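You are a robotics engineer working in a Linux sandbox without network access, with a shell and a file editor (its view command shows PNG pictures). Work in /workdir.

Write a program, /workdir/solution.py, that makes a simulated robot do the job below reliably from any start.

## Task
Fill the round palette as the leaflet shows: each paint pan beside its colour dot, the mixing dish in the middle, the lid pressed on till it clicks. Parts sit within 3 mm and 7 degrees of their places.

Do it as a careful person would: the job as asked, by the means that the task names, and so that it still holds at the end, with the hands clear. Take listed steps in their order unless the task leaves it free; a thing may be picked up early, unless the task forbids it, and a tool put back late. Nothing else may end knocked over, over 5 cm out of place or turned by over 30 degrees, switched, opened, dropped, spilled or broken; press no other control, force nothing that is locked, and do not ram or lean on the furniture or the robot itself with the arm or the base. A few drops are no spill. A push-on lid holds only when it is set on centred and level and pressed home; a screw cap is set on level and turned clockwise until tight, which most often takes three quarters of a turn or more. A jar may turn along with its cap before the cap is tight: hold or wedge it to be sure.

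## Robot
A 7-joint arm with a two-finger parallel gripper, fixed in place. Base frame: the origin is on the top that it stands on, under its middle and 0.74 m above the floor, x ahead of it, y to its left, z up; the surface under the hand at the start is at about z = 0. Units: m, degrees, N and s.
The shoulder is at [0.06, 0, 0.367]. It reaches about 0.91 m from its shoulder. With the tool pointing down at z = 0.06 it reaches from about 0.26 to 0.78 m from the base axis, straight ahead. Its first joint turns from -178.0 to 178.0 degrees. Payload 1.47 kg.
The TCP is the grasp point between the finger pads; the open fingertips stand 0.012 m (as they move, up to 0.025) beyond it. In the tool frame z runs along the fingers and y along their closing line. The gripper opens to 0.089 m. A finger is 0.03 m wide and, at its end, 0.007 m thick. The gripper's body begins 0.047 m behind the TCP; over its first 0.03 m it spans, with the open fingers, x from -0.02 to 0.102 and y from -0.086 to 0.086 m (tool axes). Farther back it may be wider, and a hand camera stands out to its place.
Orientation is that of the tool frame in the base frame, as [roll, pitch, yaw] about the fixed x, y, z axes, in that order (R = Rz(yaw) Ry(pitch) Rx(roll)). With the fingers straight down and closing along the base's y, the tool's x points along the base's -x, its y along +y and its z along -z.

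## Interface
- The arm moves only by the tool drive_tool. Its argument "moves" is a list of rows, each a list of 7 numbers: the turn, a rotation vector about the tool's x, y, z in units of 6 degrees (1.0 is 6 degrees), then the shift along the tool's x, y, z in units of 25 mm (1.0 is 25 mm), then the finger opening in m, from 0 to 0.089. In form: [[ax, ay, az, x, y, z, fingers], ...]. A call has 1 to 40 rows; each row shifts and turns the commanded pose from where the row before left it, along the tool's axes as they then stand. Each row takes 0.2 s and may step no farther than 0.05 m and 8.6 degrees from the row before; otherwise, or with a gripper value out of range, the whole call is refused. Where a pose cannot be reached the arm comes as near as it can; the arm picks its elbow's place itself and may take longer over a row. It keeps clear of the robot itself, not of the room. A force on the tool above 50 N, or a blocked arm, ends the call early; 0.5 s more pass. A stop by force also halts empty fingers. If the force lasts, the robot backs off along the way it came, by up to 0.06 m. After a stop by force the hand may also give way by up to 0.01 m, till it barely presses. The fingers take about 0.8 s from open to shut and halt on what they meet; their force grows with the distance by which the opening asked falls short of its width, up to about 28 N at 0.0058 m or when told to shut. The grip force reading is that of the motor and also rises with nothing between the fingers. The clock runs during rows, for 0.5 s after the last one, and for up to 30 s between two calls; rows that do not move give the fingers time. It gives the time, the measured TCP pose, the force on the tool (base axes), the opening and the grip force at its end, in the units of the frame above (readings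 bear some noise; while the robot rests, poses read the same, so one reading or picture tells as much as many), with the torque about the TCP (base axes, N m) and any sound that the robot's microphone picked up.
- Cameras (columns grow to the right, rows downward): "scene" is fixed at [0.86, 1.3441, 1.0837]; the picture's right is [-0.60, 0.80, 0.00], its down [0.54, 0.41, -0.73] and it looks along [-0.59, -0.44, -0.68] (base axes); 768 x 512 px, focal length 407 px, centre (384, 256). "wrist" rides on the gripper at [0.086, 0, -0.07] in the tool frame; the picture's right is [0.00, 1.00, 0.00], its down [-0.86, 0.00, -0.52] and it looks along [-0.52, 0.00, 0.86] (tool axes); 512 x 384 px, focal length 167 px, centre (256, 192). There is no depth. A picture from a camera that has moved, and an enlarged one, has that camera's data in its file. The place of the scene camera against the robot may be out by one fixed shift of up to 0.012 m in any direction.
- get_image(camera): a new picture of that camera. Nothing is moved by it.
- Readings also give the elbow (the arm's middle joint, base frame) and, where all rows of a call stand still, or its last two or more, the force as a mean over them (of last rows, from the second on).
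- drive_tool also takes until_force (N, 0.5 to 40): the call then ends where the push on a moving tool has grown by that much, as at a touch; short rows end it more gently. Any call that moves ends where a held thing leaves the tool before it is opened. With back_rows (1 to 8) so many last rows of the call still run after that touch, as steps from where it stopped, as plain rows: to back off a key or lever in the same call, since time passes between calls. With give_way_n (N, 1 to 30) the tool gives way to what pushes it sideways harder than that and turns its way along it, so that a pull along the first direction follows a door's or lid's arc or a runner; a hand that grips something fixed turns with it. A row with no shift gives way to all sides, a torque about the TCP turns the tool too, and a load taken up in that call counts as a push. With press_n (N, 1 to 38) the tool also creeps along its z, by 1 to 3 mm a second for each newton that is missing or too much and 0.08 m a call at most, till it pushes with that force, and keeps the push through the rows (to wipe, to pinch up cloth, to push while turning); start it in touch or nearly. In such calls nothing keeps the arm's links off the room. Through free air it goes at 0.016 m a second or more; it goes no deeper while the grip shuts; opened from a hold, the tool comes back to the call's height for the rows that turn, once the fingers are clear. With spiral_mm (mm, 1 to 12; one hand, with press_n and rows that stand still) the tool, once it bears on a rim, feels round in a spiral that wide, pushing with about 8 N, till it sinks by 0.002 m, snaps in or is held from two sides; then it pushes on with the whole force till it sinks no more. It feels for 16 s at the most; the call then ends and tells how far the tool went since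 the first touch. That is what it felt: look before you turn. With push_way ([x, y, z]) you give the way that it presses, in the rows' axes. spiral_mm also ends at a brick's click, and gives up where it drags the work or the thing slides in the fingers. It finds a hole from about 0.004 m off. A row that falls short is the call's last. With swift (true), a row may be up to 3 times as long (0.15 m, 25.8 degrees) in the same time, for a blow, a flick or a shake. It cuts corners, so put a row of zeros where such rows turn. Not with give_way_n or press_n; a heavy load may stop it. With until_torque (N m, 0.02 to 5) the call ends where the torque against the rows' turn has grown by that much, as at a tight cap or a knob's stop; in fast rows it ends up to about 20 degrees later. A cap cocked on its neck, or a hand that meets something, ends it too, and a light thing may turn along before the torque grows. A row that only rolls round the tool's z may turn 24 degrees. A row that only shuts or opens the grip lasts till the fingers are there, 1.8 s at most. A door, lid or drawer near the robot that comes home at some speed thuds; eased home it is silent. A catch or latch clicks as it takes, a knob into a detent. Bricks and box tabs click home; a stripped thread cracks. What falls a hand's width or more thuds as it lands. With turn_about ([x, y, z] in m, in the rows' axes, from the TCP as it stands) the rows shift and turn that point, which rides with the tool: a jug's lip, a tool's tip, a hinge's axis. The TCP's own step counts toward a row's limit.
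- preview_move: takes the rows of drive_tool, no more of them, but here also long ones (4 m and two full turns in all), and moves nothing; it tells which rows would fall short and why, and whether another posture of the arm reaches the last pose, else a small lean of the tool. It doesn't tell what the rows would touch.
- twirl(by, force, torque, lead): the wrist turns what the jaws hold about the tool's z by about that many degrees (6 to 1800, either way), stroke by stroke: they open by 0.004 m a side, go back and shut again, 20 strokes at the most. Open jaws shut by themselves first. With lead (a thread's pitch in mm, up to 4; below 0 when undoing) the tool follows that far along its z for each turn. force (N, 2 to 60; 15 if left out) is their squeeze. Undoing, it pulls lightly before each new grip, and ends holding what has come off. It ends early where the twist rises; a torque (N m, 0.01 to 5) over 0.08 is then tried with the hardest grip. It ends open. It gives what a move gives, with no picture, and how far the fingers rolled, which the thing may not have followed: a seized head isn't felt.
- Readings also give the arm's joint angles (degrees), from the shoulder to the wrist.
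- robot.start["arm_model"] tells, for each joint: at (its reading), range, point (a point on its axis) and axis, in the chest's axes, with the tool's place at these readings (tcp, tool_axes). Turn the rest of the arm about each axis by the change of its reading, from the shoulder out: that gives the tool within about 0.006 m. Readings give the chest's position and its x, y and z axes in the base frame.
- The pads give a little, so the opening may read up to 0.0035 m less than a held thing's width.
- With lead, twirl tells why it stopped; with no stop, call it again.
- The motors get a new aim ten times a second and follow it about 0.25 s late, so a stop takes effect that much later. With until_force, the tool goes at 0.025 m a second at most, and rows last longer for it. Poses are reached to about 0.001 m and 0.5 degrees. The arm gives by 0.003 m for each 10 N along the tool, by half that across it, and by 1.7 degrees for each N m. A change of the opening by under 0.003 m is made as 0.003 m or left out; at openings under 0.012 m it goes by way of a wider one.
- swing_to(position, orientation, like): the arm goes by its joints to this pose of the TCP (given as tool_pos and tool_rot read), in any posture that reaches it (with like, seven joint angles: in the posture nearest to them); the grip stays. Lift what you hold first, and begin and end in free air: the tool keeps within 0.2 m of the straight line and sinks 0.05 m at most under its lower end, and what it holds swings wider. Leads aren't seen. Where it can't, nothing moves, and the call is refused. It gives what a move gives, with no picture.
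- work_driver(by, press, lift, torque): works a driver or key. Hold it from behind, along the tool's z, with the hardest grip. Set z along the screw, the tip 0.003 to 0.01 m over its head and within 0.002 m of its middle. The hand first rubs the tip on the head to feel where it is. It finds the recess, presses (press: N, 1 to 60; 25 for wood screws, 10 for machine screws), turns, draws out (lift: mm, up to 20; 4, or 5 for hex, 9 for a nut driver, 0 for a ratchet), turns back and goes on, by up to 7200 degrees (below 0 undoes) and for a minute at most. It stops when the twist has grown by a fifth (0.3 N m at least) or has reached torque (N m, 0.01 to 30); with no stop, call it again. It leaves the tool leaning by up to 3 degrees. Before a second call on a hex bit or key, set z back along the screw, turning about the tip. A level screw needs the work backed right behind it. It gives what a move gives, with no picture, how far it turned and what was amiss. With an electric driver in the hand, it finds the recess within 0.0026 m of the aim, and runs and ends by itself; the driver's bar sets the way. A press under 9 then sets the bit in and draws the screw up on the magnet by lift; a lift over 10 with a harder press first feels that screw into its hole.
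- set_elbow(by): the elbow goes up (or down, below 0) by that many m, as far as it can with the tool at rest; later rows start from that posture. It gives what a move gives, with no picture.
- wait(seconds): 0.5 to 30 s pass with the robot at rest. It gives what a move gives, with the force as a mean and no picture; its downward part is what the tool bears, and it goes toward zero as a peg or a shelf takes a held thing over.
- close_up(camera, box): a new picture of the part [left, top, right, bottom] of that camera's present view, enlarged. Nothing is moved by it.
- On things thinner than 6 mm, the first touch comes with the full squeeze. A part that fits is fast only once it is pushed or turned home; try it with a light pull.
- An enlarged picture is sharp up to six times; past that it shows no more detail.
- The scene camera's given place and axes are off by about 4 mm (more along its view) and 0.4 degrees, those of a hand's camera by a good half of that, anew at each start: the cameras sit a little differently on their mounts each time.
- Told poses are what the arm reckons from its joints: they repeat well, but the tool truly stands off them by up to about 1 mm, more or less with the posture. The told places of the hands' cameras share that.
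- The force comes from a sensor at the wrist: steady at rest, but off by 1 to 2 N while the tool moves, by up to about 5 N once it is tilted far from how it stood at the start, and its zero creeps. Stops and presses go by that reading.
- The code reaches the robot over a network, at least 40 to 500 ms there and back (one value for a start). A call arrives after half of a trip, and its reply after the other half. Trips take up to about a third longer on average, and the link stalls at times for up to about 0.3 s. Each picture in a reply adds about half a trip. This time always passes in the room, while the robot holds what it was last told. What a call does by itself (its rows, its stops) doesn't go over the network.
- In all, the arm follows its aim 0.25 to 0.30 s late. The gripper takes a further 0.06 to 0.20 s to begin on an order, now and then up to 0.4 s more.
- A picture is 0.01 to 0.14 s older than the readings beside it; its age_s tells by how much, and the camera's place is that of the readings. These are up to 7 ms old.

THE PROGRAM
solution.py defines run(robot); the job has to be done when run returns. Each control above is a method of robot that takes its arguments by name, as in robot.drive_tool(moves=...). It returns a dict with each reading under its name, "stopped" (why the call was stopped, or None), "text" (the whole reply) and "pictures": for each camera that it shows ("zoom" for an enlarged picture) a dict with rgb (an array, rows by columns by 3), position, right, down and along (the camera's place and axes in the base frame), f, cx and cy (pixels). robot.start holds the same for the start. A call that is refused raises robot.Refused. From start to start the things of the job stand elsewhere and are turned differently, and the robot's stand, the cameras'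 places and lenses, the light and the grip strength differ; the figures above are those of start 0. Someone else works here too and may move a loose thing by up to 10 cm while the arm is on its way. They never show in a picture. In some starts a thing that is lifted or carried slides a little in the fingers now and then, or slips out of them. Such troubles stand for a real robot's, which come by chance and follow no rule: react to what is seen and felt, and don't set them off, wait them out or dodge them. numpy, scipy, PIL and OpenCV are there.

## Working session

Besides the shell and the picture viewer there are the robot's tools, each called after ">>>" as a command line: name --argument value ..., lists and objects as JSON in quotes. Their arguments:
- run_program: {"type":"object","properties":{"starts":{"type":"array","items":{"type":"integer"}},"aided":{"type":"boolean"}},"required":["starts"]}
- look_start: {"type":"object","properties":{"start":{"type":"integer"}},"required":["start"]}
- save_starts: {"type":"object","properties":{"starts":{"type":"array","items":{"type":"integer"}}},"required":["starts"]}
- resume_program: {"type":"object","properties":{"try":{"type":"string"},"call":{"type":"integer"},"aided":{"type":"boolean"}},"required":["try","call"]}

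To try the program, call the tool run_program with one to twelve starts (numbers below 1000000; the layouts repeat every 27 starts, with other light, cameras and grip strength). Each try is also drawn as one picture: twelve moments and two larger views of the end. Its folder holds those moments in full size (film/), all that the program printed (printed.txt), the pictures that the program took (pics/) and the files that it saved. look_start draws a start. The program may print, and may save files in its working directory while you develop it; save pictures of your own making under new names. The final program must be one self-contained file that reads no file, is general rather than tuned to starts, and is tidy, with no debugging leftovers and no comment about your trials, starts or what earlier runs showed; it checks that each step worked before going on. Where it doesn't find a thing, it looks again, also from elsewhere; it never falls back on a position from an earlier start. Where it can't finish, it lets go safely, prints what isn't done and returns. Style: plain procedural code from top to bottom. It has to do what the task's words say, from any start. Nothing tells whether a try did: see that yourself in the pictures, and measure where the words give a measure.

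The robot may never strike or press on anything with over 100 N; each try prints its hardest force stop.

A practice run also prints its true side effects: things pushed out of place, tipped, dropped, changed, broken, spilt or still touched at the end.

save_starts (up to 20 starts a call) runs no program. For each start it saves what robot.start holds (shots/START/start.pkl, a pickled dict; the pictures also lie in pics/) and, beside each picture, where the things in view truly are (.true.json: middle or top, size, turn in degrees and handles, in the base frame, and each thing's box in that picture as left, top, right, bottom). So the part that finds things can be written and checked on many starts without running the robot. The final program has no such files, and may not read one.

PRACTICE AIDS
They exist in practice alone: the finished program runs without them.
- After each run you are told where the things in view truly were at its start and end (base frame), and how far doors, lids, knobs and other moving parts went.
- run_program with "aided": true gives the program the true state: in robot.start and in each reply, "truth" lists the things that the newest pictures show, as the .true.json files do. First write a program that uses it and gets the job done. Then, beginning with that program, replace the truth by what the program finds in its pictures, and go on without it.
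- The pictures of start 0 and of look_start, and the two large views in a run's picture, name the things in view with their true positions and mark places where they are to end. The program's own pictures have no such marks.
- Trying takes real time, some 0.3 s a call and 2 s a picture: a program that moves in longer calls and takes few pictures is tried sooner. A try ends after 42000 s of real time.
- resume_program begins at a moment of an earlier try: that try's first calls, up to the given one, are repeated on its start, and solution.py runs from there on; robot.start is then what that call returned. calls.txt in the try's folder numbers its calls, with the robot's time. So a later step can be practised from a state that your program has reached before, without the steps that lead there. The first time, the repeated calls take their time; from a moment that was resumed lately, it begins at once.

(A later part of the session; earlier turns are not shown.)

```bash
cd /workdir && cat src/e_parts.py src/f_know.py
```

```text
# ---------------------------------------------------------------- pans, dish and lid in pictures

SUPPORT = {"pan": 0.8, "dish": 0.7, "lid": 0.55}  # the share of a part's outline that has to show


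def outline_seen(kind, pose, eye, bloom=0.0, knob_only=False):
    """The edges of a part that show from the eye, in its frame, and the ways in which they brighten."""
    if kind == "pan":
        return pan_outline(PAN_RIM + bloom, 12, 2 * MM)
    if kind == "dish":
        return ring(48) * DISH_RADIUS, -ring(48)
    counts = [32, 0 if knob_only else 48]
    outward = np.vstack([ring(32), ring(48)])[:sum(counts)]
    radius, top, foot = np.repeat([[KNOB_RADIUS, 0, KNOB_HEIGHT - MM], [LID_RADIUS, KNOB_HEIGHT, HEIGHT["lid"] - MM]],
                                  counts, axis=0).T
    facing = outward @ carry_over(np.linalg.inv(pose), eye[None])[0] > radius
    return outward * radius[:, None] - np.outer(np.where(facing, foot, top), UP), outward


def edge_misfit(pose, view):
    """How far the edges found in a picture lie from the part's own, in its plane."""
    to_part = np.linalg.inv(pose)
    eye, ray = carry_over(to_part, view.eye[None])[0], view.rays @ to_part[:3, :3].T
    hit = eye + ray * ((view.points[:, 2] - eye[2]) / ray[:, 2])[:, None]
    if view.kind == "pan":
        return ((hit - view.points) * view.ways).sum(1)
    return length(hit[:, :2]) - length(view.points[:, :2])


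def fit_views(views, guess, expected=None, trust=None):
    """The pose that fits edges from one or more pictures, drawn towards the expected pose as far as that is trusted."""
    if expected is None:
        expected, trust = level(guess), [1, 1, 20 * MM, 20 * DEG, 20 * DEG, 10]

    def misfit(x):
        pose, spread = guess @ nudge(x[:6]), x[6:]
        edges = np.concatenate([edge_misfit(pose, view) / view.noise - blur for view, blur in zip(views, spread)])
        return np.r_[np.sign(edges) * np.sqrt(np.log1p(edges ** 2)), difference(expected, pose) / trust, spread / 0.4]

    fit = least_squares(misfit, np.zeros(6 + len(views)), x_scale=[MM] * 3 + [DEG] * 3 + [1] * len(views),
                        ftol=1e-4, max_nfev=25)
    return guess @ nudge(fit.x[:6]), fit.cost


def track(kind, picture, guess, reach=3 * MM, expected=None, trust=None, knob_only=False):
    """Fit a part's edges in one picture from a guess. The view's support is the share of them that agree."""
    eye, pose = place(camera(picture)), guess
    blur = blur_width(picture, place(guess))
    noise = 0.04 * MM + 0.25 * blur
    for span in (reach, max(reach / 2, 1.2 * MM), 1.0 * MM):
        points, ways = outline_seen(kind, pose, eye, arm.bloom * blur, knob_only)
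        spots, directions = carry_over(pose, points), ways @ pose[:3, :3].T
        shown = in_frame(picture, np.array([spots, spots + directions * (2 * MM if kind == "lid" else 0)])).all(0)
        if shown.mean() < 0.5:
            return None
        offset, strength = edges_along(picture, spots, directions, span, first=kind == "pan")
        sharp = shown & (strength > 0.03)
        if sharp.sum() < 12:
            return None
        pixels = project(picture, spots + directions * offset[:, None])[sharp]
        view = SimpleNamespace(kind=kind, picture=picture, eye=eye, rays=rays(picture, pixels), points=points[sharp],
                               ways=ways[sharp], noise=max(noise, span / 6))
        pose = fit_views([view], pose, expected, trust)[0]
    view.pose = pose
    agreeing = (np.abs(edge_misfit(pose, view)) < 2 * noise).sum()
    view.support = agreeing / max(shown.sum(), (0.6 if kind == "lid" and expected is not None else 0.8) * len(shown))
    view.support *= 0.7 if knob_only else 1
    view.colour = colour_of(kind, picture, pose)
    return view


def colour_of(kind, picture, pose):
    """A pan's paint against its white rim; the dish or the lid's knob against what surrounds it."""
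    def sample(points):
        return colours_at(picture, carry_over(pose, points)[None])[0]

    if kind == "pan":
        inside = np.median(sample(np.vstack([pan_outline(inset * MM, 8)[0] for inset in (4, 6)])), 0)
        rim = np.array([sample(pan_outline(inset * PAN_RIM, 8, 3 * MM)[0]) for inset in (0.3, 0.5, 0.7)]).max(0)
        return inside / (np.percentile(rim, 70, axis=0) + 1)
    radius = DISH_RADIUS if kind == "dish" else KNOB_RADIUS
    inside = np.median(sample(np.vstack([ring(16) * radius * share for share in (0.3, 0.6, 0.85)])), 0)
    return inside / (np.median(sample(ring(24) * (radius + 8 * MM)), 0) + 1)


def rounded_profile(polygon):
    """A polygon's middle, the matrix that undoes its stretch, and its radii all round once that is undone."""
    m = cv2.moments((polygon / MM).astype(np.float32))
    middle = np.array([m["m10"], m["m01"]]) / m["m00"] * MM
    values, vectors = np.linalg.eigh(np.array([[m["mu20"], m["mu11"]], [m["mu11"], m["mu02"]]]) / m["m00"] * MM * MM)
    undo = vectors / (2 * np.sqrt(np.maximum(values, 1e-12))) @ vectors.T
    flat = (polygon - middle) @ undo
    radii = np.interp(np.arange(72) * 5 * DEG, np.arctan2(flat[:, 1], flat[:, 0]), length(flat), period=2 * np.pi)
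    return middle, undo, radii


def spot_parts(picture):
    """Views of everything in a picture that has the outline of a part."""
    image = cv2.GaussianBlur(picture.rgb.astype(np.float32), (0, 0), 0.8)
    darkest, redness = image.min(2), (image[..., 0] + 10) / (image[..., 1] + 10)
    masks = [darkest > limit for limit in np.geomspace(20, 245, 30)] + [redness > limit for limit in (1.3, 1.45, 1.6)]
    shapes = {"pan": pan_outline(PAN_RIM, 30, 0.7 * MM)[0], "dish": ring(72) * DISH_RADIUS, "lid": ring(72) * KNOB_RADIUS}
    models = {kind: rounded_profile(shapes[kind][:, :2]) for kind in shapes}
    guesses = []
    for mask in masks:
        for contour in cv2.findContours(mask.astype(np.uint8), cv2.RETR_LIST, cv2.CHAIN_APPROX_NONE)[0]:
            if not 30 < len(contour) < 1500 or cv2.contourArea(contour) < 0.6 * cv2.contourArea(cv2.convexHull(contour)):
                continue
            hull = cv2.convexHull(contour)[:, 0].astype(float)
            hull = np.linspace(hull, np.roll(hull, -1, 0), 8, endpoint=False).transpose(1, 0, 2).reshape(-1, 2)
            if cv2.contourArea(contour) < 80 or rays(picture, hull)[:, 2].max() > -0.3:
                continue
            for kind in shapes:
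                guesses += match_outline(kind, models[kind], picture, hull)
    views, tried = [], []
    for _, kind, guess, outline in sorted(guesses, key=lambda entry: entry[0]):
        if (sum(other == kind and length(place(guess) - spot) < 12 * MM for other, spot in tried) >= 2
                or any(view.kind == kind and length(place(guess) - place(view.pose)) < 15 * MM for view in views)):
            continue
        tried.append((kind, place(guess)))
        view = track(kind, picture, guess if kind == "lid" else fit_views([outline], guess)[0])
        if kind == "lid" and not believable(view) and on_palette(guess, LID_RADIUS):
            view = track(kind, picture, guess, knob_only=True)
        if believable(view) and not any(
                other.kind == kind and length(place(other.pose) - place(view.pose)) < 15 * MM for other in views):
            views.append(view)
    return views


def match_outline(kind, model, picture, pixels):
    """If a blob could be that kind of part, seen aslant: [(how badly it fits, kind, level pose, outline)]."""
    top = BOARD_TOP + HEIGHT[kind] - (KNOB_HEIGHT / 2 if kind == "lid" else 0)
    middle, undo, radii = rounded_profile(on_plane(picture, pixels, shift(z=top))[:, :2])
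    misfit = (radii[(np.arange(72)[:, None] + np.arange(72)) % 72] - model[2]).std(1)
    stretch = np.linalg.inv(undo) @ turn("z", misfit.argmin() * 5 * DEG)[:2, :2] @ model[1]
    left, scales, right = np.linalg.svd(stretch)
    if misfit.min() > 0.045 or not (0.82 < scales[0] < (2.1 if kind == "lid" else 1.4) and 0.5 < scales[1] < 1.25):
        return []
    spin, eye = left @ right, place(camera(picture))
    pose = shift(*(middle - stretch @ model[0]), BOARD_TOP + HEIGHT[kind]) @ turn("z", np.arctan2(spin[1, 0], spin[0, 0]))
    points, ways = outline_seen(kind, pose, eye)
    seen = np.c_[(points[:, :2] - model[0]) @ stretch.T + middle, np.full(len(points), top)]
    outline = SimpleNamespace(kind=kind, eye=eye, rays=unit(seen - eye), points=points, ways=ways, noise=2 * MM)
    return [(misfit.min() + 0.1 * abs(np.log(scales[0])), kind, pose, outline)]


def believable(view):
    if view is None or tilt(view.pose) > 50 * DEG or not -0.016 < place(view.pose)[2] - HEIGHT[view.kind] < 0.06:
        return False
    edge_on = unit(view.eye - place(view.pose)) @ view.pose[:3, 2] < 0.4
    if view.support < SUPPORT[view.kind] or edge_on or leaflet_gap(place(view.pose)[None])[0] < 5 * MM:
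        return False
    if view.kind == "pan":
        return paint_misfit(view).min() < 0.7 and not is_plain_shade(view)
    if view.kind == "dish":
        return view.colour.min() > 1.05
    return view.colour[0] > 1.2 * view.colour[1]


def paint_misfit(view):
    return colour_distance(view.colour, world.dot_colours)


def is_plain_shade(view):
    """An empty pocket or a shadow can look like a grey pan, but lacks the grey paint's bluish cast."""
    grey = world.dot_colours[list(PAINTS).index("grey")]
    neutral = np.ptp(view.colour) < 0.25 * view.colour.max()
    return neutral and view.colour[1] > 0.25 and view.colour[2] / view.colour[0] < 0.93 * grey[2] / grey[0]


# ---------------------------------------------------------------- keeping track of the parts

GROUND = ground_grid([0.06, 0.0], 0.9, 0.02, BOARD_TOP).reshape(-1, 3)
GROUND = GROUND[(length(GROUND - [0.06, 0.0, 0.0]) < 0.9) & (length(GROUND) > 0.14)]


def turned_like(pose, other, kind):
    """A round part's pose is given the heading of another pose; a pan's is left as it is."""
    return pose if kind == "pan" or other is None else pose @ turn("z", heading(other) - heading(pose))


def on_palette(pose, radius=0.0):
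    return length((place(pose) - place(world.palette))[:2]) < PALETTE_RADIUS + radius


def remember(part, view):
    """Take a new view of a part that is not held, together with the earlier ones if it has not moved since."""
    views = [old for old in part.views if length(place(old.pose) - place(view.pose)) < 0.02][-2:] + [view]
    while True:
        pose = min((fit_views(views, each.pose) for each in views), key=lambda fit: fit[1])[0]
        if len(views) == 1 or all(np.percentile(np.abs(edge_misfit(pose, each)), 65) < 0.5 * MM + 2 * each.noise
                                  for each in views):
            break
        views = views[1:]
    # What is nearly level, and about as high as if it stood on the table, the board or its seat, does so.
    if on_palette(pose):
        above = place(pose)[2] - place(world.palette)[2] - SEATED_TOP[part.kind]
        resting = part.kind != "lid" and -5 * MM < above < 2 * MM and tilt(pose) < 4 * DEG
    else:
        above = min(place(pose)[2] - HEIGHT[part.kind] - [0.0, BOARD_TOP], key=abs)
        resting = abs(above) < 4 * MM and tilt(pose) < 6 * DEG
    if resting:
        flat = shift(z=-above) @ level(pose)
        pose = fit_views(views, flat, flat, [1, 1, 0.3 * MM, 0.1 * DEG, 0.1 * DEG, 10])[0]
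    part.pose, part.views, part.last_seen = turned_like(pose, part.pose, part.kind), views, place(pose)


def forget(part):
    part.pose, part.views, part.seated = None, [], False


def looks_bare(picture, spots):
    """For spots on the board: whether the picture shows them, and whether it shows nothing but board there."""
    patches = spots[:, None] + np.vstack([ring(6) * 0.012, ring(16) * 0.03])
    colours = colours_at(picture, patches) + 5
    hue = length(unit(colours) - unit(world.board_colour + 5)).max(1)
    shown = in_frame(picture, patches).all(1) & in_sight(place(picture.told), spots)
    return shown, (hue < 0.07) & (colours.sum(2).min(1) > 0.5 * colours.sum(2).max(1))


def register(picture):
    """Note the loose parts and the bare stretches of board that a picture shows. Returns the parts' names."""
    seated = [part for part in world.parts.values() if part.seated]
    views = [view for view in spot_parts(picture) if not any(
        view.kind == part.kind and length(place(view.pose) - place(part.pose)) < 12 * MM for part in seated)]
    pans = [view for view in views if view.kind == "pan"]
    misfit = np.array([paint_misfit(view) for view in pans]).reshape(-1, len(PAINTS))
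    named = {list(PAINTS)[k]: pans[i] for i, k in zip(*linear_sum_assignment(misfit))
             if misfit[i, k] < misfit[i].min() + 0.15}
    for view in sorted(views, key=lambda view: view.support):
        if view.kind != "pan":
            named[view.kind] = view
    named = {name: view for name, view in named.items() if not world.parts[name].seated}
    for name, view in named.items():
        remember(world.parts[name], view)

    for part in world.parts.values():
        if part.pose is not None and part.name not in named and np.all(looks_bare(picture, place(part.pose)[None])):
            forget(part)
    cells = np.flatnonzero(length(GROUND - place(world.palette)) < 0.4)
    shown, bare = looks_bare(picture, GROUND[cells])
    world.bare[cells[shown]] = bare[shown]
    return set(named)


def observe(part, picture):
    """Bring a part's pose up to date from a picture of its place. Tells whether the part shows there."""
    view = track(part.kind, picture, part.pose)
    shows = believable(view) and (part.kind != "pan" or list(PAINTS)[paint_misfit(view).argmin()] == part.name)
    if shows:
        remember(part, view)
    return shows


def locate_palette(picture=None):
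    """Bring the palette's pose, and that of all that sits in it, up to date. Tells whether its dots showed."""
    guess = world.palette
    for _ in range(2):
        picture = picture or snap_around(place(guess), 0.11)
        numbers, pixels = find_dots(picture, guess)
        if len(numbers) >= 3:
            pose, misfit = fit_palette([(picture, numbers, pixels)], guess)
            colours = dot_colours(picture, pose)[numbers]
            unlike = [colour_distance(colours, world.dot_colours[numbers - k]).mean() for k in range(12)]
            if misfit < 0.8 * MM and np.argmin(unlike) == 0:
                for part in world.parts.values():
                    if part.seated:
                        part.pose = pose @ np.linalg.inv(world.palette) @ part.pose
                world.palette = pose
                return True
        guess, picture = spot_palette(snap()), None
        if guess is None:
            break
    return False


def search(parts, near):
    """Look over the table, outwards from a point, until all these parts are found. Tells whether they were."""
    set_fingers(WIDE_OPEN)
    tops = GROUND + UP * HEIGHT["pan"]
    distance = length(GROUND - near)
    earlier = []
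    for slant in (0, 30 * DEG):
        unseen = (distance < 0.65) & (leaflet_gap(tops) > 0.01) & (stand_gap(tops) > 0.01)
        for _ in range(30):
            if all(part.pose is not None for part in parts):
                return True
            if not unseen.any():
                break
            cells = np.flatnonzero(unseen)
            cells = cells[np.argsort(distance[cells])][:400]
            covered = length(GROUND[cells, None] - GROUND[cells]) < 0.12
            middle = cells[(covered @ np.exp(-distance[cells] / 0.1)).argmax()]
            unseen[length(GROUND - GROUND[middle]) < 0.03] = False
            try:
                picture = look_at(tops[middle], 0.3, 0.17, [old for old, spot in earlier
                                                            if length(spot - tops[middle]) < 0.1], slant)
            except Trouble:
                unseen[length(GROUND - GROUND[middle]) < 0.1] = False
                continue
            earlier.append((picture, tops[middle]))
            register(picture)
            cells = np.flatnonzero(unseen & (length(tops - place(picture.told)) < 0.48))
            patches = tops[cells, None] + ring(6) * 0.028
            unseen[cells[(in_frame(picture, patches) & in_sight(place(picture.told), patches)).all(1)]] = False
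    return all(part.pose is not None for part in parts)
```

```bash
cd /workdir && cat src/f_plan.py src/g_setup.py src/h_move.py
```

```text
# ---------------------------------------------------------------- choosing a grip and a way

# Finger openings: to come down round a part, what it measures, and to let go of it.
APPROACH = {"pan": 0.047, "dish": 0.066, "lid": 0.040}
WIDTH = {"pan": 0.036, "dish": 0.053, "lid": 0.024}
RELEASE = {"pan": 0.042, "dish": 0.059, "lid": 0.034}
HOVER = 0.029  # a carried part's foot above the dots: clear of everything that is in the palette


def grips_for(kind):
    """Tool poses in a part's frame, how much each is disliked, and whether it can take the part into the palette."""
    pitches = {25: 0, 35: 0.15, 15: 0.2, 0: 0.4, 45: 0.5, 55: 1.0, 65: 2.0, -25: 1.0, -35: 1.2, -45: 1.5}
    if kind == "pan":
        stances = [(shift(x) @ turn("z", flip), 100 * abs(x), True) for x in (0, -3 * MM, 3 * MM) for flip in (0, np.pi)]
        stances += [(turn("z", 90 * DEG - side * PAN_TAPER) @ shift(11 * MM, side * 4.5 * MM, -3 * MM) @ turn("z", flip),
                     0.3, False) for side in (-1, 1) for flip in (0, np.pi)]
    else:
        stances = [(turn("z", yaw * DEG), 0, True) for yaw in range(0, 360, 15)]
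    if kind == "lid":
        pitches = {0: 0, 15: 0.3, 25: 0.6, 35: 1.0, -15: 1.0, -25: 1.5}
    depth = {"pan": 9 * MM, "dish": 10 * MM, "lid": 13 * MM}[kind]
    grips, dislike, fitting = [], [], []
    for pitch, cost in pitches.items():
        # The finger's lowest corner goes to the depth, with the part of the pad that bears centred on the part.
        lean, side = abs(pitch) * DEG, np.copysign(1, pitch)
        bearing = min(depth / max(np.tan(lean), 1e-6), 2 * FINGER_HALF * np.cos(lean)) - depth * np.tan(lean)
        grip = (shift(-side * bearing / 2, 0, -depth) @ downward(0.0, pitch * DEG)
                @ shift(side * FINGER_HALF, 0, -fingertip(WIDTH[kind])))
        for stance, extra, fits in stances:
            grips.append(stance @ grip)
            dislike.append(cost + extra)
            fitting.append(fits and pitch >= 0)
    return np.array(grips), np.array(dislike), np.array(fitting)


def stance_cost(poses, away, opening, skip):
    """How awkward or crowded it is for the hand to come to each pose from a shift away (inf: it cannot)."""
    total = np.zeros(len(poses))
    for share in (0, 1, 0.15, 0.4):
        left = np.flatnonzero(np.isfinite(total))
        moved = (shift(*np.transpose(share * away)) @ poses)[left]
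        gap = clearance(moved, hand_shape(opening, fine=share < 0.3), skip)
        crowding = np.where(gap < 0, np.inf, np.maximum(1 - gap / (5 * MM), 0) ** 2)
        total[left] += crowding + (inverse(moved)[1] / 2 if share in (0, 1) else 0)
    return total


def seats(part):
    """Where a part belongs; for the round ones, turned every way."""
    top = world.palette @ shift(z=SEATED_TOP[part.kind])
    if part.kind == "pan":
        return (top @ POCKETS[list(PAINTS).index(part.name)])[None]
    return top @ turn("z", np.arange(0, 360, 15) * DEG)


def in_place(part):
    """Whether a part is seen to sit in its seat, with a margin to spare."""
    error = difference(turned_like(seats(part)[0], part.pose, part.kind), part.pose)
    return length(error[:3]) < 2.4 * MM and length(error[3:]) < (2 if part.kind == "lid" else 5) * DEG


def seating_cost(part, tools):
    return stance_cost(tools, UP * (HOVER + 0.01), RELEASE[part.kind], [part.name])


def parking_places(part):
    """Poses on the bare board from which a part can be taken into the palette, and what that will cost."""
    radius = LID_RADIUS if part.kind == "lid" else DISH_RADIUS
    spots = GROUND[world.bare]
    spots = spots[np.abs(length(spots - [*SHOULDER[:2], 0]) - 0.43) < 0.22]
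    room = room_gap(spots + UP * 0.015, [part.name]) - radius
    worth = (np.minimum(room, 0.045) - 0.1 * np.abs(length(spots - [*SHOULDER[:2], 0]) - 0.42)
             - 0.03 * length(spots - part.last_seen))
    under = length(spots[:, None] - GROUND) < radius
    worth += 0.1 * (under & world.bare).sum(1) / under.sum(1) * (part.kind == "lid")
    worth[room < 0.012] = -np.inf
    grips, dislike, fitting = grips_for(part.kind)
    grips, dislike = grips[fitting], dislike[fitting]
    onward = np.zeros(len(grips)) if part.kind != "pan" else seating_cost(part, seats(part)[0] @ grips)
    best = np.argsort(dislike + onward)[:4]
    places, costs = [], []
    while len(places) < 4 and np.isfinite(worth).any():
        spot = spots[worth.argmax()]
        worth[length(spots - spot) < 0.07] = -np.inf
        poses = shift(*spot[:2], BOARD_TOP + HEIGHT[part.kind]) @ turn("z", np.arange(0, 360, 30) * DEG)
        cost = stance_cost((poses[:, None] @ grips[best]).reshape(-1, 4, 4), UP * STAND_OFF, APPROACH[part.kind], [part.name])
        places.append(poses)
        costs.append((cost.reshape(len(poses), -1) + (dislike + onward)[best]).min(1) + 0.2 * len(places))
    return np.reshape(places, (-1, 4, 4)), np.ravel(costs)


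def route(part, grip, start, goal):
    """Tool poses that carry a part, as low as is safe, from a lifted pose to above a goal; or None."""
    hover = hovering(part, goal)
    a, b = place(start), place(hover)
    spin = wrap(heading(hover) - heading(start))
    aside = np.cross(UP, unit(b - a + 1e-9))
    share = np.linspace(0, 1, 25)[:, None]
    lean = Rotation.from_matrix(level(start)[:3, :3].T @ start[:3, :3]).as_rotvec()
    hand = hand_shape(WIDTH[part.kind])
    best, best_cost = None, np.inf
    for rise in (0, 0.02, 0.06):
        for bulge, (begin, end), whole in ((bulge, window, whole) for bulge in (0, 0.06, -0.06, 0.14, -0.14)
                                           for window in ((0, 1), (0.5, 1), (0, 0.5)) for whole in (0, 1)):
            progress = np.clip((share[:, 0] - begin) / (end - begin), 0, 1)
            points = a + share * (b - a) + 4 * share * (1 - share) * bulge * aside
            points[1:-1, 2] = b[2] + rise
            poses = shift(*points.T) @ turn("z", heading(start) + progress * (spin - whole * np.copysign(2 * np.pi, spin)))
            poses[:, :3, :3] = poses[:, :3, :3] @ Rotation.from_rotvec(np.outer(1 - progress, lean)).as_matrix()
            q, cost = inverse(poses @ grip)
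            steps = np.abs(np.diff(q, axis=0))
            total = cost.max() + 0.1 * steps.sum() + 2 * abs(bulge)
            if total >= best_cost or steps[:, 6].max() > 75 * DEG or steps[:, [1, 3, 4, 5]].max() > 50 * DEG:
                continue
            gaps = clearance(poses @ grip, hand, [part.name])
            if (gaps.min() > min(gaps[0], gaps[-1], 6 * MM) - MM
                    and clearance(poses[1:], part_shape(part.kind), [part.name]).min() > 6 * MM):
                best, best_cost = poses @ grip, total
        if best is not None:
            return best[[1, *range(2, len(best), 2)]]
    return None


def hovering(part, goal):
    return shift(*place(goal)[:2], place(world.palette)[2] + HOVER + HEIGHT[part.kind]) @ turn("z", heading(goal))


def deliveries(part, grip, start, fits, parking):
    """Ways on for a part in that grip, to its seat if the grip fits and else to a parking place; the best first."""
    goals, costs = (seats(part), 0.0) if fits else parking
    rolls = inverse(np.array([start, *goals]) @ grip)[0][:, 6]
    costs = costs + seating_cost(part, goals @ grip) + 0.2 * np.abs(rolls[1:] - rolls[0])
    for k in np.argsort(costs)[:4]:
        if np.isfinite(costs[k]):
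            way = route(part, grip, start, goals[k])
            if way is not None:
                yield SimpleNamespace(goal=goals[k], fits=fits, way=way)


def ways_in(part, skew):
    """The grips that the hand can get to, from above or along its fingers, when it leans sideways by skew."""
    grips, dislike, fitting = grips_for(part.kind)
    sideways = np.arctan2(grips[:, 1, 1], grips[:, 0, 1])
    stances = turn("z", sideways) @ turn("y", skew) @ turn("z", -sideways) @ grips
    tools = part.pose @ stances
    rise = place(hovering(part, part.pose))[2] - place(part.pose)[2]
    options = []
    for extra, away in ((0, np.tile(UP, (len(tools), 1))), (0.3, -tools[:, :3, 2])):
        cost = dislike + extra + 8 * abs(skew) + stance_cost(tools, away * STAND_OFF, APPROACH[part.kind], [part.name])
        for failed in part.failed_grips:
            alike = length(tools[:, :3, 2] - failed[:3, 2]) + length(tools[:, :3, 1] - failed[:3, 1])
            cost += 3 * np.maximum(1 - alike / 0.35, 0) * (length(place(tools) - place(failed)) < 0.04)
        lift = away * np.clip(rise / np.maximum(away[:, 2:], 0.1), 0.01, STAND_OFF)
        for share in (0.2, 0.4, 0.7) if extra else ():
            lifted = shift(*(share * lift).T) @ part.pose
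            cost[clearance(lifted, part_shape(part.kind), [part.name], floor=-1) < 2 * MM] = np.inf
        options += [SimpleNamespace(cost=cost[k], grip=grips[k], stance=stances[k], fitting=fitting[k] and not skew,
                                    away=away[k], lift=lift[k]) for k in np.flatnonzero(np.isfinite(cost))]
    return options


def cheapest(options):
    return sorted(options, key=lambda option: option[0])


def plan_fetch(part, homeward):
    """How to take a part: straight into the palette if a grip allows it, else to where it can be gripped anew."""
    options = ways_in(part, 0.0)
    if all(option.cost > 2.5 for option in options):
        options += ways_in(part, 12 * DEG) + ways_in(part, -12 * DEG)
    direct = [option for option in options if option.fitting and homeward]
    onward = np.zeros(len(direct))
    if direct and part.kind == "pan":
        onward = seating_cost(part, seats(part)[0] @ np.array([option.grip for option in direct]))
    direct = cheapest((option.cost + cost, True, option) for option, cost in zip(direct, onward) if np.isfinite(cost))
    staged = cheapest((option.cost + 5, False, option) for option in options)
    parking = None
    for _, fits, plan in cheapest(direct[:14] + staged[:14]):
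        if not fits and parking is None:
            parking = parking_places(part)
        for delivery in deliveries(part, plan.grip, shift(*plan.lift) @ grasp_pose(part, plan) @ np.linalg.inv(plan.grip),
                                   fits, parking):
            plan.delivery = delivery
            return plan
    return None


def grasp_pose(part, plan, share=0.0):
    """The tool's pose round a part, or that share of the way back to where it stands off."""
    return shift(*plan.away * STAND_OFF * share) @ part.pose @ plan.stance


# ---------------------------------------------------------------- first look round

def wake(robot):
    arm.robot, arm.sounds, arm.load = robot, "", None
    note(robot.start)
    arm.aim, arm.opening, arm.camera_error = arm.pose, WIDE_OPEN, np.eye(4)
    arm.lens = read_picture(robot.start["pictures"]["wrist"])
    arm.mount = np.linalg.inv(arm.pose) @ arm.lens.told
    world.palette = world.leaflet = None
    world.parts = {name: SimpleNamespace(name=name, kind="pan" if name in PAINTS else name, pose=None, views=[],
                                         last_seen=None, seated=False, failed_grips=[])
                   for name in [*PAINTS, "dish", "lid"]}
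    world.bare = np.zeros(len(GROUND), bool)


def overview(bearing, pitch=20 * DEG, aside=0.0):
    """A wide picture from above everything that stands on the table."""
    above = shift(*SHOULDER[:2], TALLEST + 0.08) @ turn("z", bearing) @ shift(0.33 + 0.25 * np.sin(pitch), aside)
    try:
        swing(above @ downward(0.0, pitch))
    except Trouble as trouble:
        print(f"overview: {trouble}")
    return snap()


def find_palette_and_leaflet():
    drive(shift(z=max(TALLEST + 0.08 - place(arm.pose)[2], 0)) @ arm.pose)
    glimpse = spot_palette(arm.lens)
    bearings = [] if glimpse is None else [np.arctan2(*(place(glimpse) - SHOULDER)[1::-1])]
    for bearing in bearings + [0.0, -50 * DEG, 50 * DEG, -100 * DEG, 100 * DEG, -150 * DEG]:
        world.palette = spot_palette(overview(bearing))
        if world.palette is not None:
            break
    else:
        raise Trouble("the palette is nowhere to be seen")
    bearing = np.arctan2(*(place(world.palette) - SHOULDER)[1::-1])
    for swerve, pitch in ((0, 30), (-30, 35), (30, 35), (0, 50)):
        pair = [overview(bearing + swerve * DEG, pitch * DEG, aside) for aside in (-0.05, 0.05)]
        world.leaflet = measure_leaflet(pair)
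        if world.leaflet is not None:
            return
    raise Trouble("the leaflet is nowhere to be seen")


def calibrate_camera():
    """Find how the hand's camera truly sits, and the palette's exact pose, from several views of the dots."""
    sightings = []
    for distance, slant in ((0.30, 0), (0.20, 30), (0.20, 30), (0.28, 35), (0.17, 10), (0.20, 35), (0.24, 20), (0.18, 0)):
        picture = look_at(place(world.palette), distance, 0.12, [seen[0] for seen in sightings], slant * DEG)
        numbers, pixels = find_dots(picture, world.palette)
        if len(numbers) < 6:
            palette = spot_palette(snap())
            if palette is not None and length(place(palette) - place(world.palette)) > 6 * MM:
                world.palette, sightings = palette, []
            continue
        sightings.append((picture, numbers, pixels))
        world.palette, misfit = fit_palette(sightings, world.palette, calibrate=True)
        if len(sightings) >= 5 and misfit < 0.6 * MM:
            arm.bloom = np.median(np.concatenate([bloom_round(seen[0], seen[2]) for seen in sightings]))
            world.dot_colours = np.median([dot_colours(seen[0], world.palette) for seen in sightings], 0)
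            surroundings = carry_over(world.palette, ring(24) * (PALETTE_RADIUS + 0.02))[None]
            world.board_colour = np.median([colours_at(seen[0], surroundings)[0] for seen in sightings], (0, 1))
            return
    raise Trouble("the palette's dots cannot be measured")


# ---------------------------------------------------------------- taking a part

# How far a held part may be expected to stand from where it was gripped: shifts, then turns.
GRIP_PLAY = {"pan": np.array([4 * MM, 2 * MM, 2 * MM, 0.7 * DEG, 4 * DEG, 1 * DEG]),
             "dish": np.array([4 * MM, 4 * MM, 2 * MM, 0.7 * DEG, 0.7 * DEG, 5 * DEG]),
             "lid": np.array([4 * MM, 4 * MM, 2 * MM, 3 * DEG, 3 * DEG, 5 * DEG])}


def sight(part, radius):
    """Look at a part's place from where the hand is. Tells whether the part shows there."""
    picture = snap_around(place(part.pose), radius + (LID_RADIUS if part.kind == "lid" else DISH_RADIUS))
    return part.name in register(picture) or part.pose is not None and observe(part, picture)


def come_to(part, plan):
    """Bring the open fingers close to a part, looking on the way. Tells whether the plan still holds."""
    planned = part.pose
    set_fingers(APPROACH[part.kind])
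    swing(grasp_pose(part, plan, 1.0))
    for share, radius in ((0.4, 0.055), (None, 0.02)):
        hidden = not in_sight(place(arm.pose @ arm.mount), place(part.pose) + ring(8) * 0.02).all()
        if not (hidden or sight(part, radius) or part.name in register(snap())):
            forget(part)
            raise Trouble("it is not where it was")
        change = difference(planned, part.pose)
        way = np.array([grasp_pose(part, plan, share) for share in (0, 0.1, 0.2, 0.4)])
        if (length(change[:3]) > 15 * MM or length(change[3:]) > 15 * DEG or plan.delivery.fits and in_place(part)
                or clearance(way, hand_shape(arm.opening, fine=True), [part.name]).min() < -1.5 * MM):
            return False
        if share and not drive(grasp_pose(part, plan, share), step=0.01, until_force=5):
            raise Trouble("the hand is held up on its way down")
    return True


def take(part, plan):
    tool = grasp_pose(part, plan)
    lifted = shift(*plan.lift) @ tool
    if not in_reach(tool, lifted, *plan.delivery.way, plan.delivery.goal @ plan.grip):
        raise Trouble("the arm would fall short")
    drive(tool, step=3 * MM, until_force=4)
    if length(place(arm.pose) - place(tool)) > 2.5 * MM:
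        raise Trouble("the fingers meet something")
    width = set_fingers(WIDTH[part.kind] - 9 * MM)
    if not -4 * MM < width - WIDTH[part.kind] < 3 * MM:
        set_fingers(APPROACH[part.kind])
        raise Trouble("the fingers do not close on it")
    arm.load, arm.grip = part, plan.grip
    forget(part)
    carry([lifted], step=0.01)


def holding():
    return arm.load is not None and arm.reply["opening"] > arm.opening + 2 * MM


def held_pose():
    return arm.pose @ np.linalg.inv(arm.grip)


def carry(way, **options):
    arrived = drive(*way, **options)
    if not holding():
        raise Trouble("it has slipped out of the fingers")
    if not arrived:
        raise Trouble("the hand is held up while it carries")


def measure_grip(part):
    """See how the part truly sits in the fingers, where it may have slid. Tells whether it could be made out."""
    expected = held_pose()
    picture = snap_around(place(expected), 0.11 if part.kind == "lid" else 0.04)
    pads = arm.pose @ shift(z=fingertip(WIDTH[part.kind]) - 5 * MM)
    views = []
    for sunk, swung in zip(*combinations([0, 4 * MM, -3 * MM], np.array([0, 3, -3, 6, -6, 10, -10]) * DEG)):
        guess = shift(z=-sunk) @ pads @ turn("y", swung) @ np.linalg.inv(pads) @ expected
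        view = track(part.kind, picture, guess, (7 if part.kind == "pan" else 3) * MM, expected, GRIP_PLAY[part.kind])
        if view is not None and view.support > 0.75 * SUPPORT[part.kind]:
            views.append(view)
            if view.support > 0.95:
                break
    if views:
        best = max(views, key=lambda view: view.support - length(difference(expected, view.pose)[3:5]))
        arm.grip = np.linalg.inv(turned_like(best.pose, expected, part.kind)) @ arm.pose
    return bool(views)


# ---------------------------------------------------------------- setting a part down

def lower(part, goal):
    """Bring the held part straight down on a goal until it bears. Returns how far above the goal that is."""
    tool = goal @ arm.grip
    carry([hovering(part, goal) @ arm.grip], step=0.01)
    if drive(shift(z=9 * MM) @ tool, step=3 * MM, until_force=4):
        drive(shift(z=-2 * MM) @ tool, step=1 * MM, until_force=10)
    if not holding():
        raise Trouble("it has slipped out of the fingers")
    return place(arm.pose)[2] - place(tool)[2]


def let_go():
    part, arm.load = arm.load, None
    part.pose, part.last_seen = held_pose(), place(held_pose())
    set_fingers(RELEASE[part.kind])


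def next_delivery(part, homeward):
    """A way on for the held part from where it is now."""
    for fits in (True, False)[not homeward:]:
        for delivery in deliveries(part, arm.grip, held_pose(), fits, None if fits else parking_places(part)):
            if in_reach(*delivery.way, delivery.goal @ arm.grip):
                return delivery
    raise Trouble("there is nowhere to put it")


def deliver(part, delivery):
    """Carry the held part on and set it down; on the board if it will not go into its seat."""
    for attempt in range(6):
        carry(delivery.way)
        goal, before = delivery.goal, world.palette
        ready = True
        if delivery.fits:
            ready = all([measure_grip(part), locate_palette()])
            goal = world.palette @ np.linalg.inv(before) @ goal
        ready = ready and clearance(goal @ arm.grip, hand_shape(RELEASE[part.kind], fine=True), [part.name]) > -2.5 * MM
        if ready and length((place(goal) - place(held_pose()))[:2]) < 0.02:
            if lower(part, goal) < (4 if delivery.fits else 8) * MM:
                let_go()
                withdraw()
                return
            carry([shift(z=place(hovering(part, goal) - held_pose())[2]) @ arm.aim], step=0.01)
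            world.bare[length((GROUND - place(goal))[:, :2]) < 0.05] = False
        delivery = next_delivery(part, homeward=delivery.fits and ready and attempt < 2)
    raise Trouble("it cannot be set down")


def back_off():
    """After trouble: stand whatever is still held on what is under it, and draw the hand back."""
    part = arm.load
    if holding():
        drive(shift(z=HEIGHT[part.kind] - place(held_pose())[2]) @ arm.aim, step=2 * MM, until_force=4)
        let_go()
    elif part is not None:
        arm.load, part.last_seen = None, place(held_pose())
    withdraw()
```

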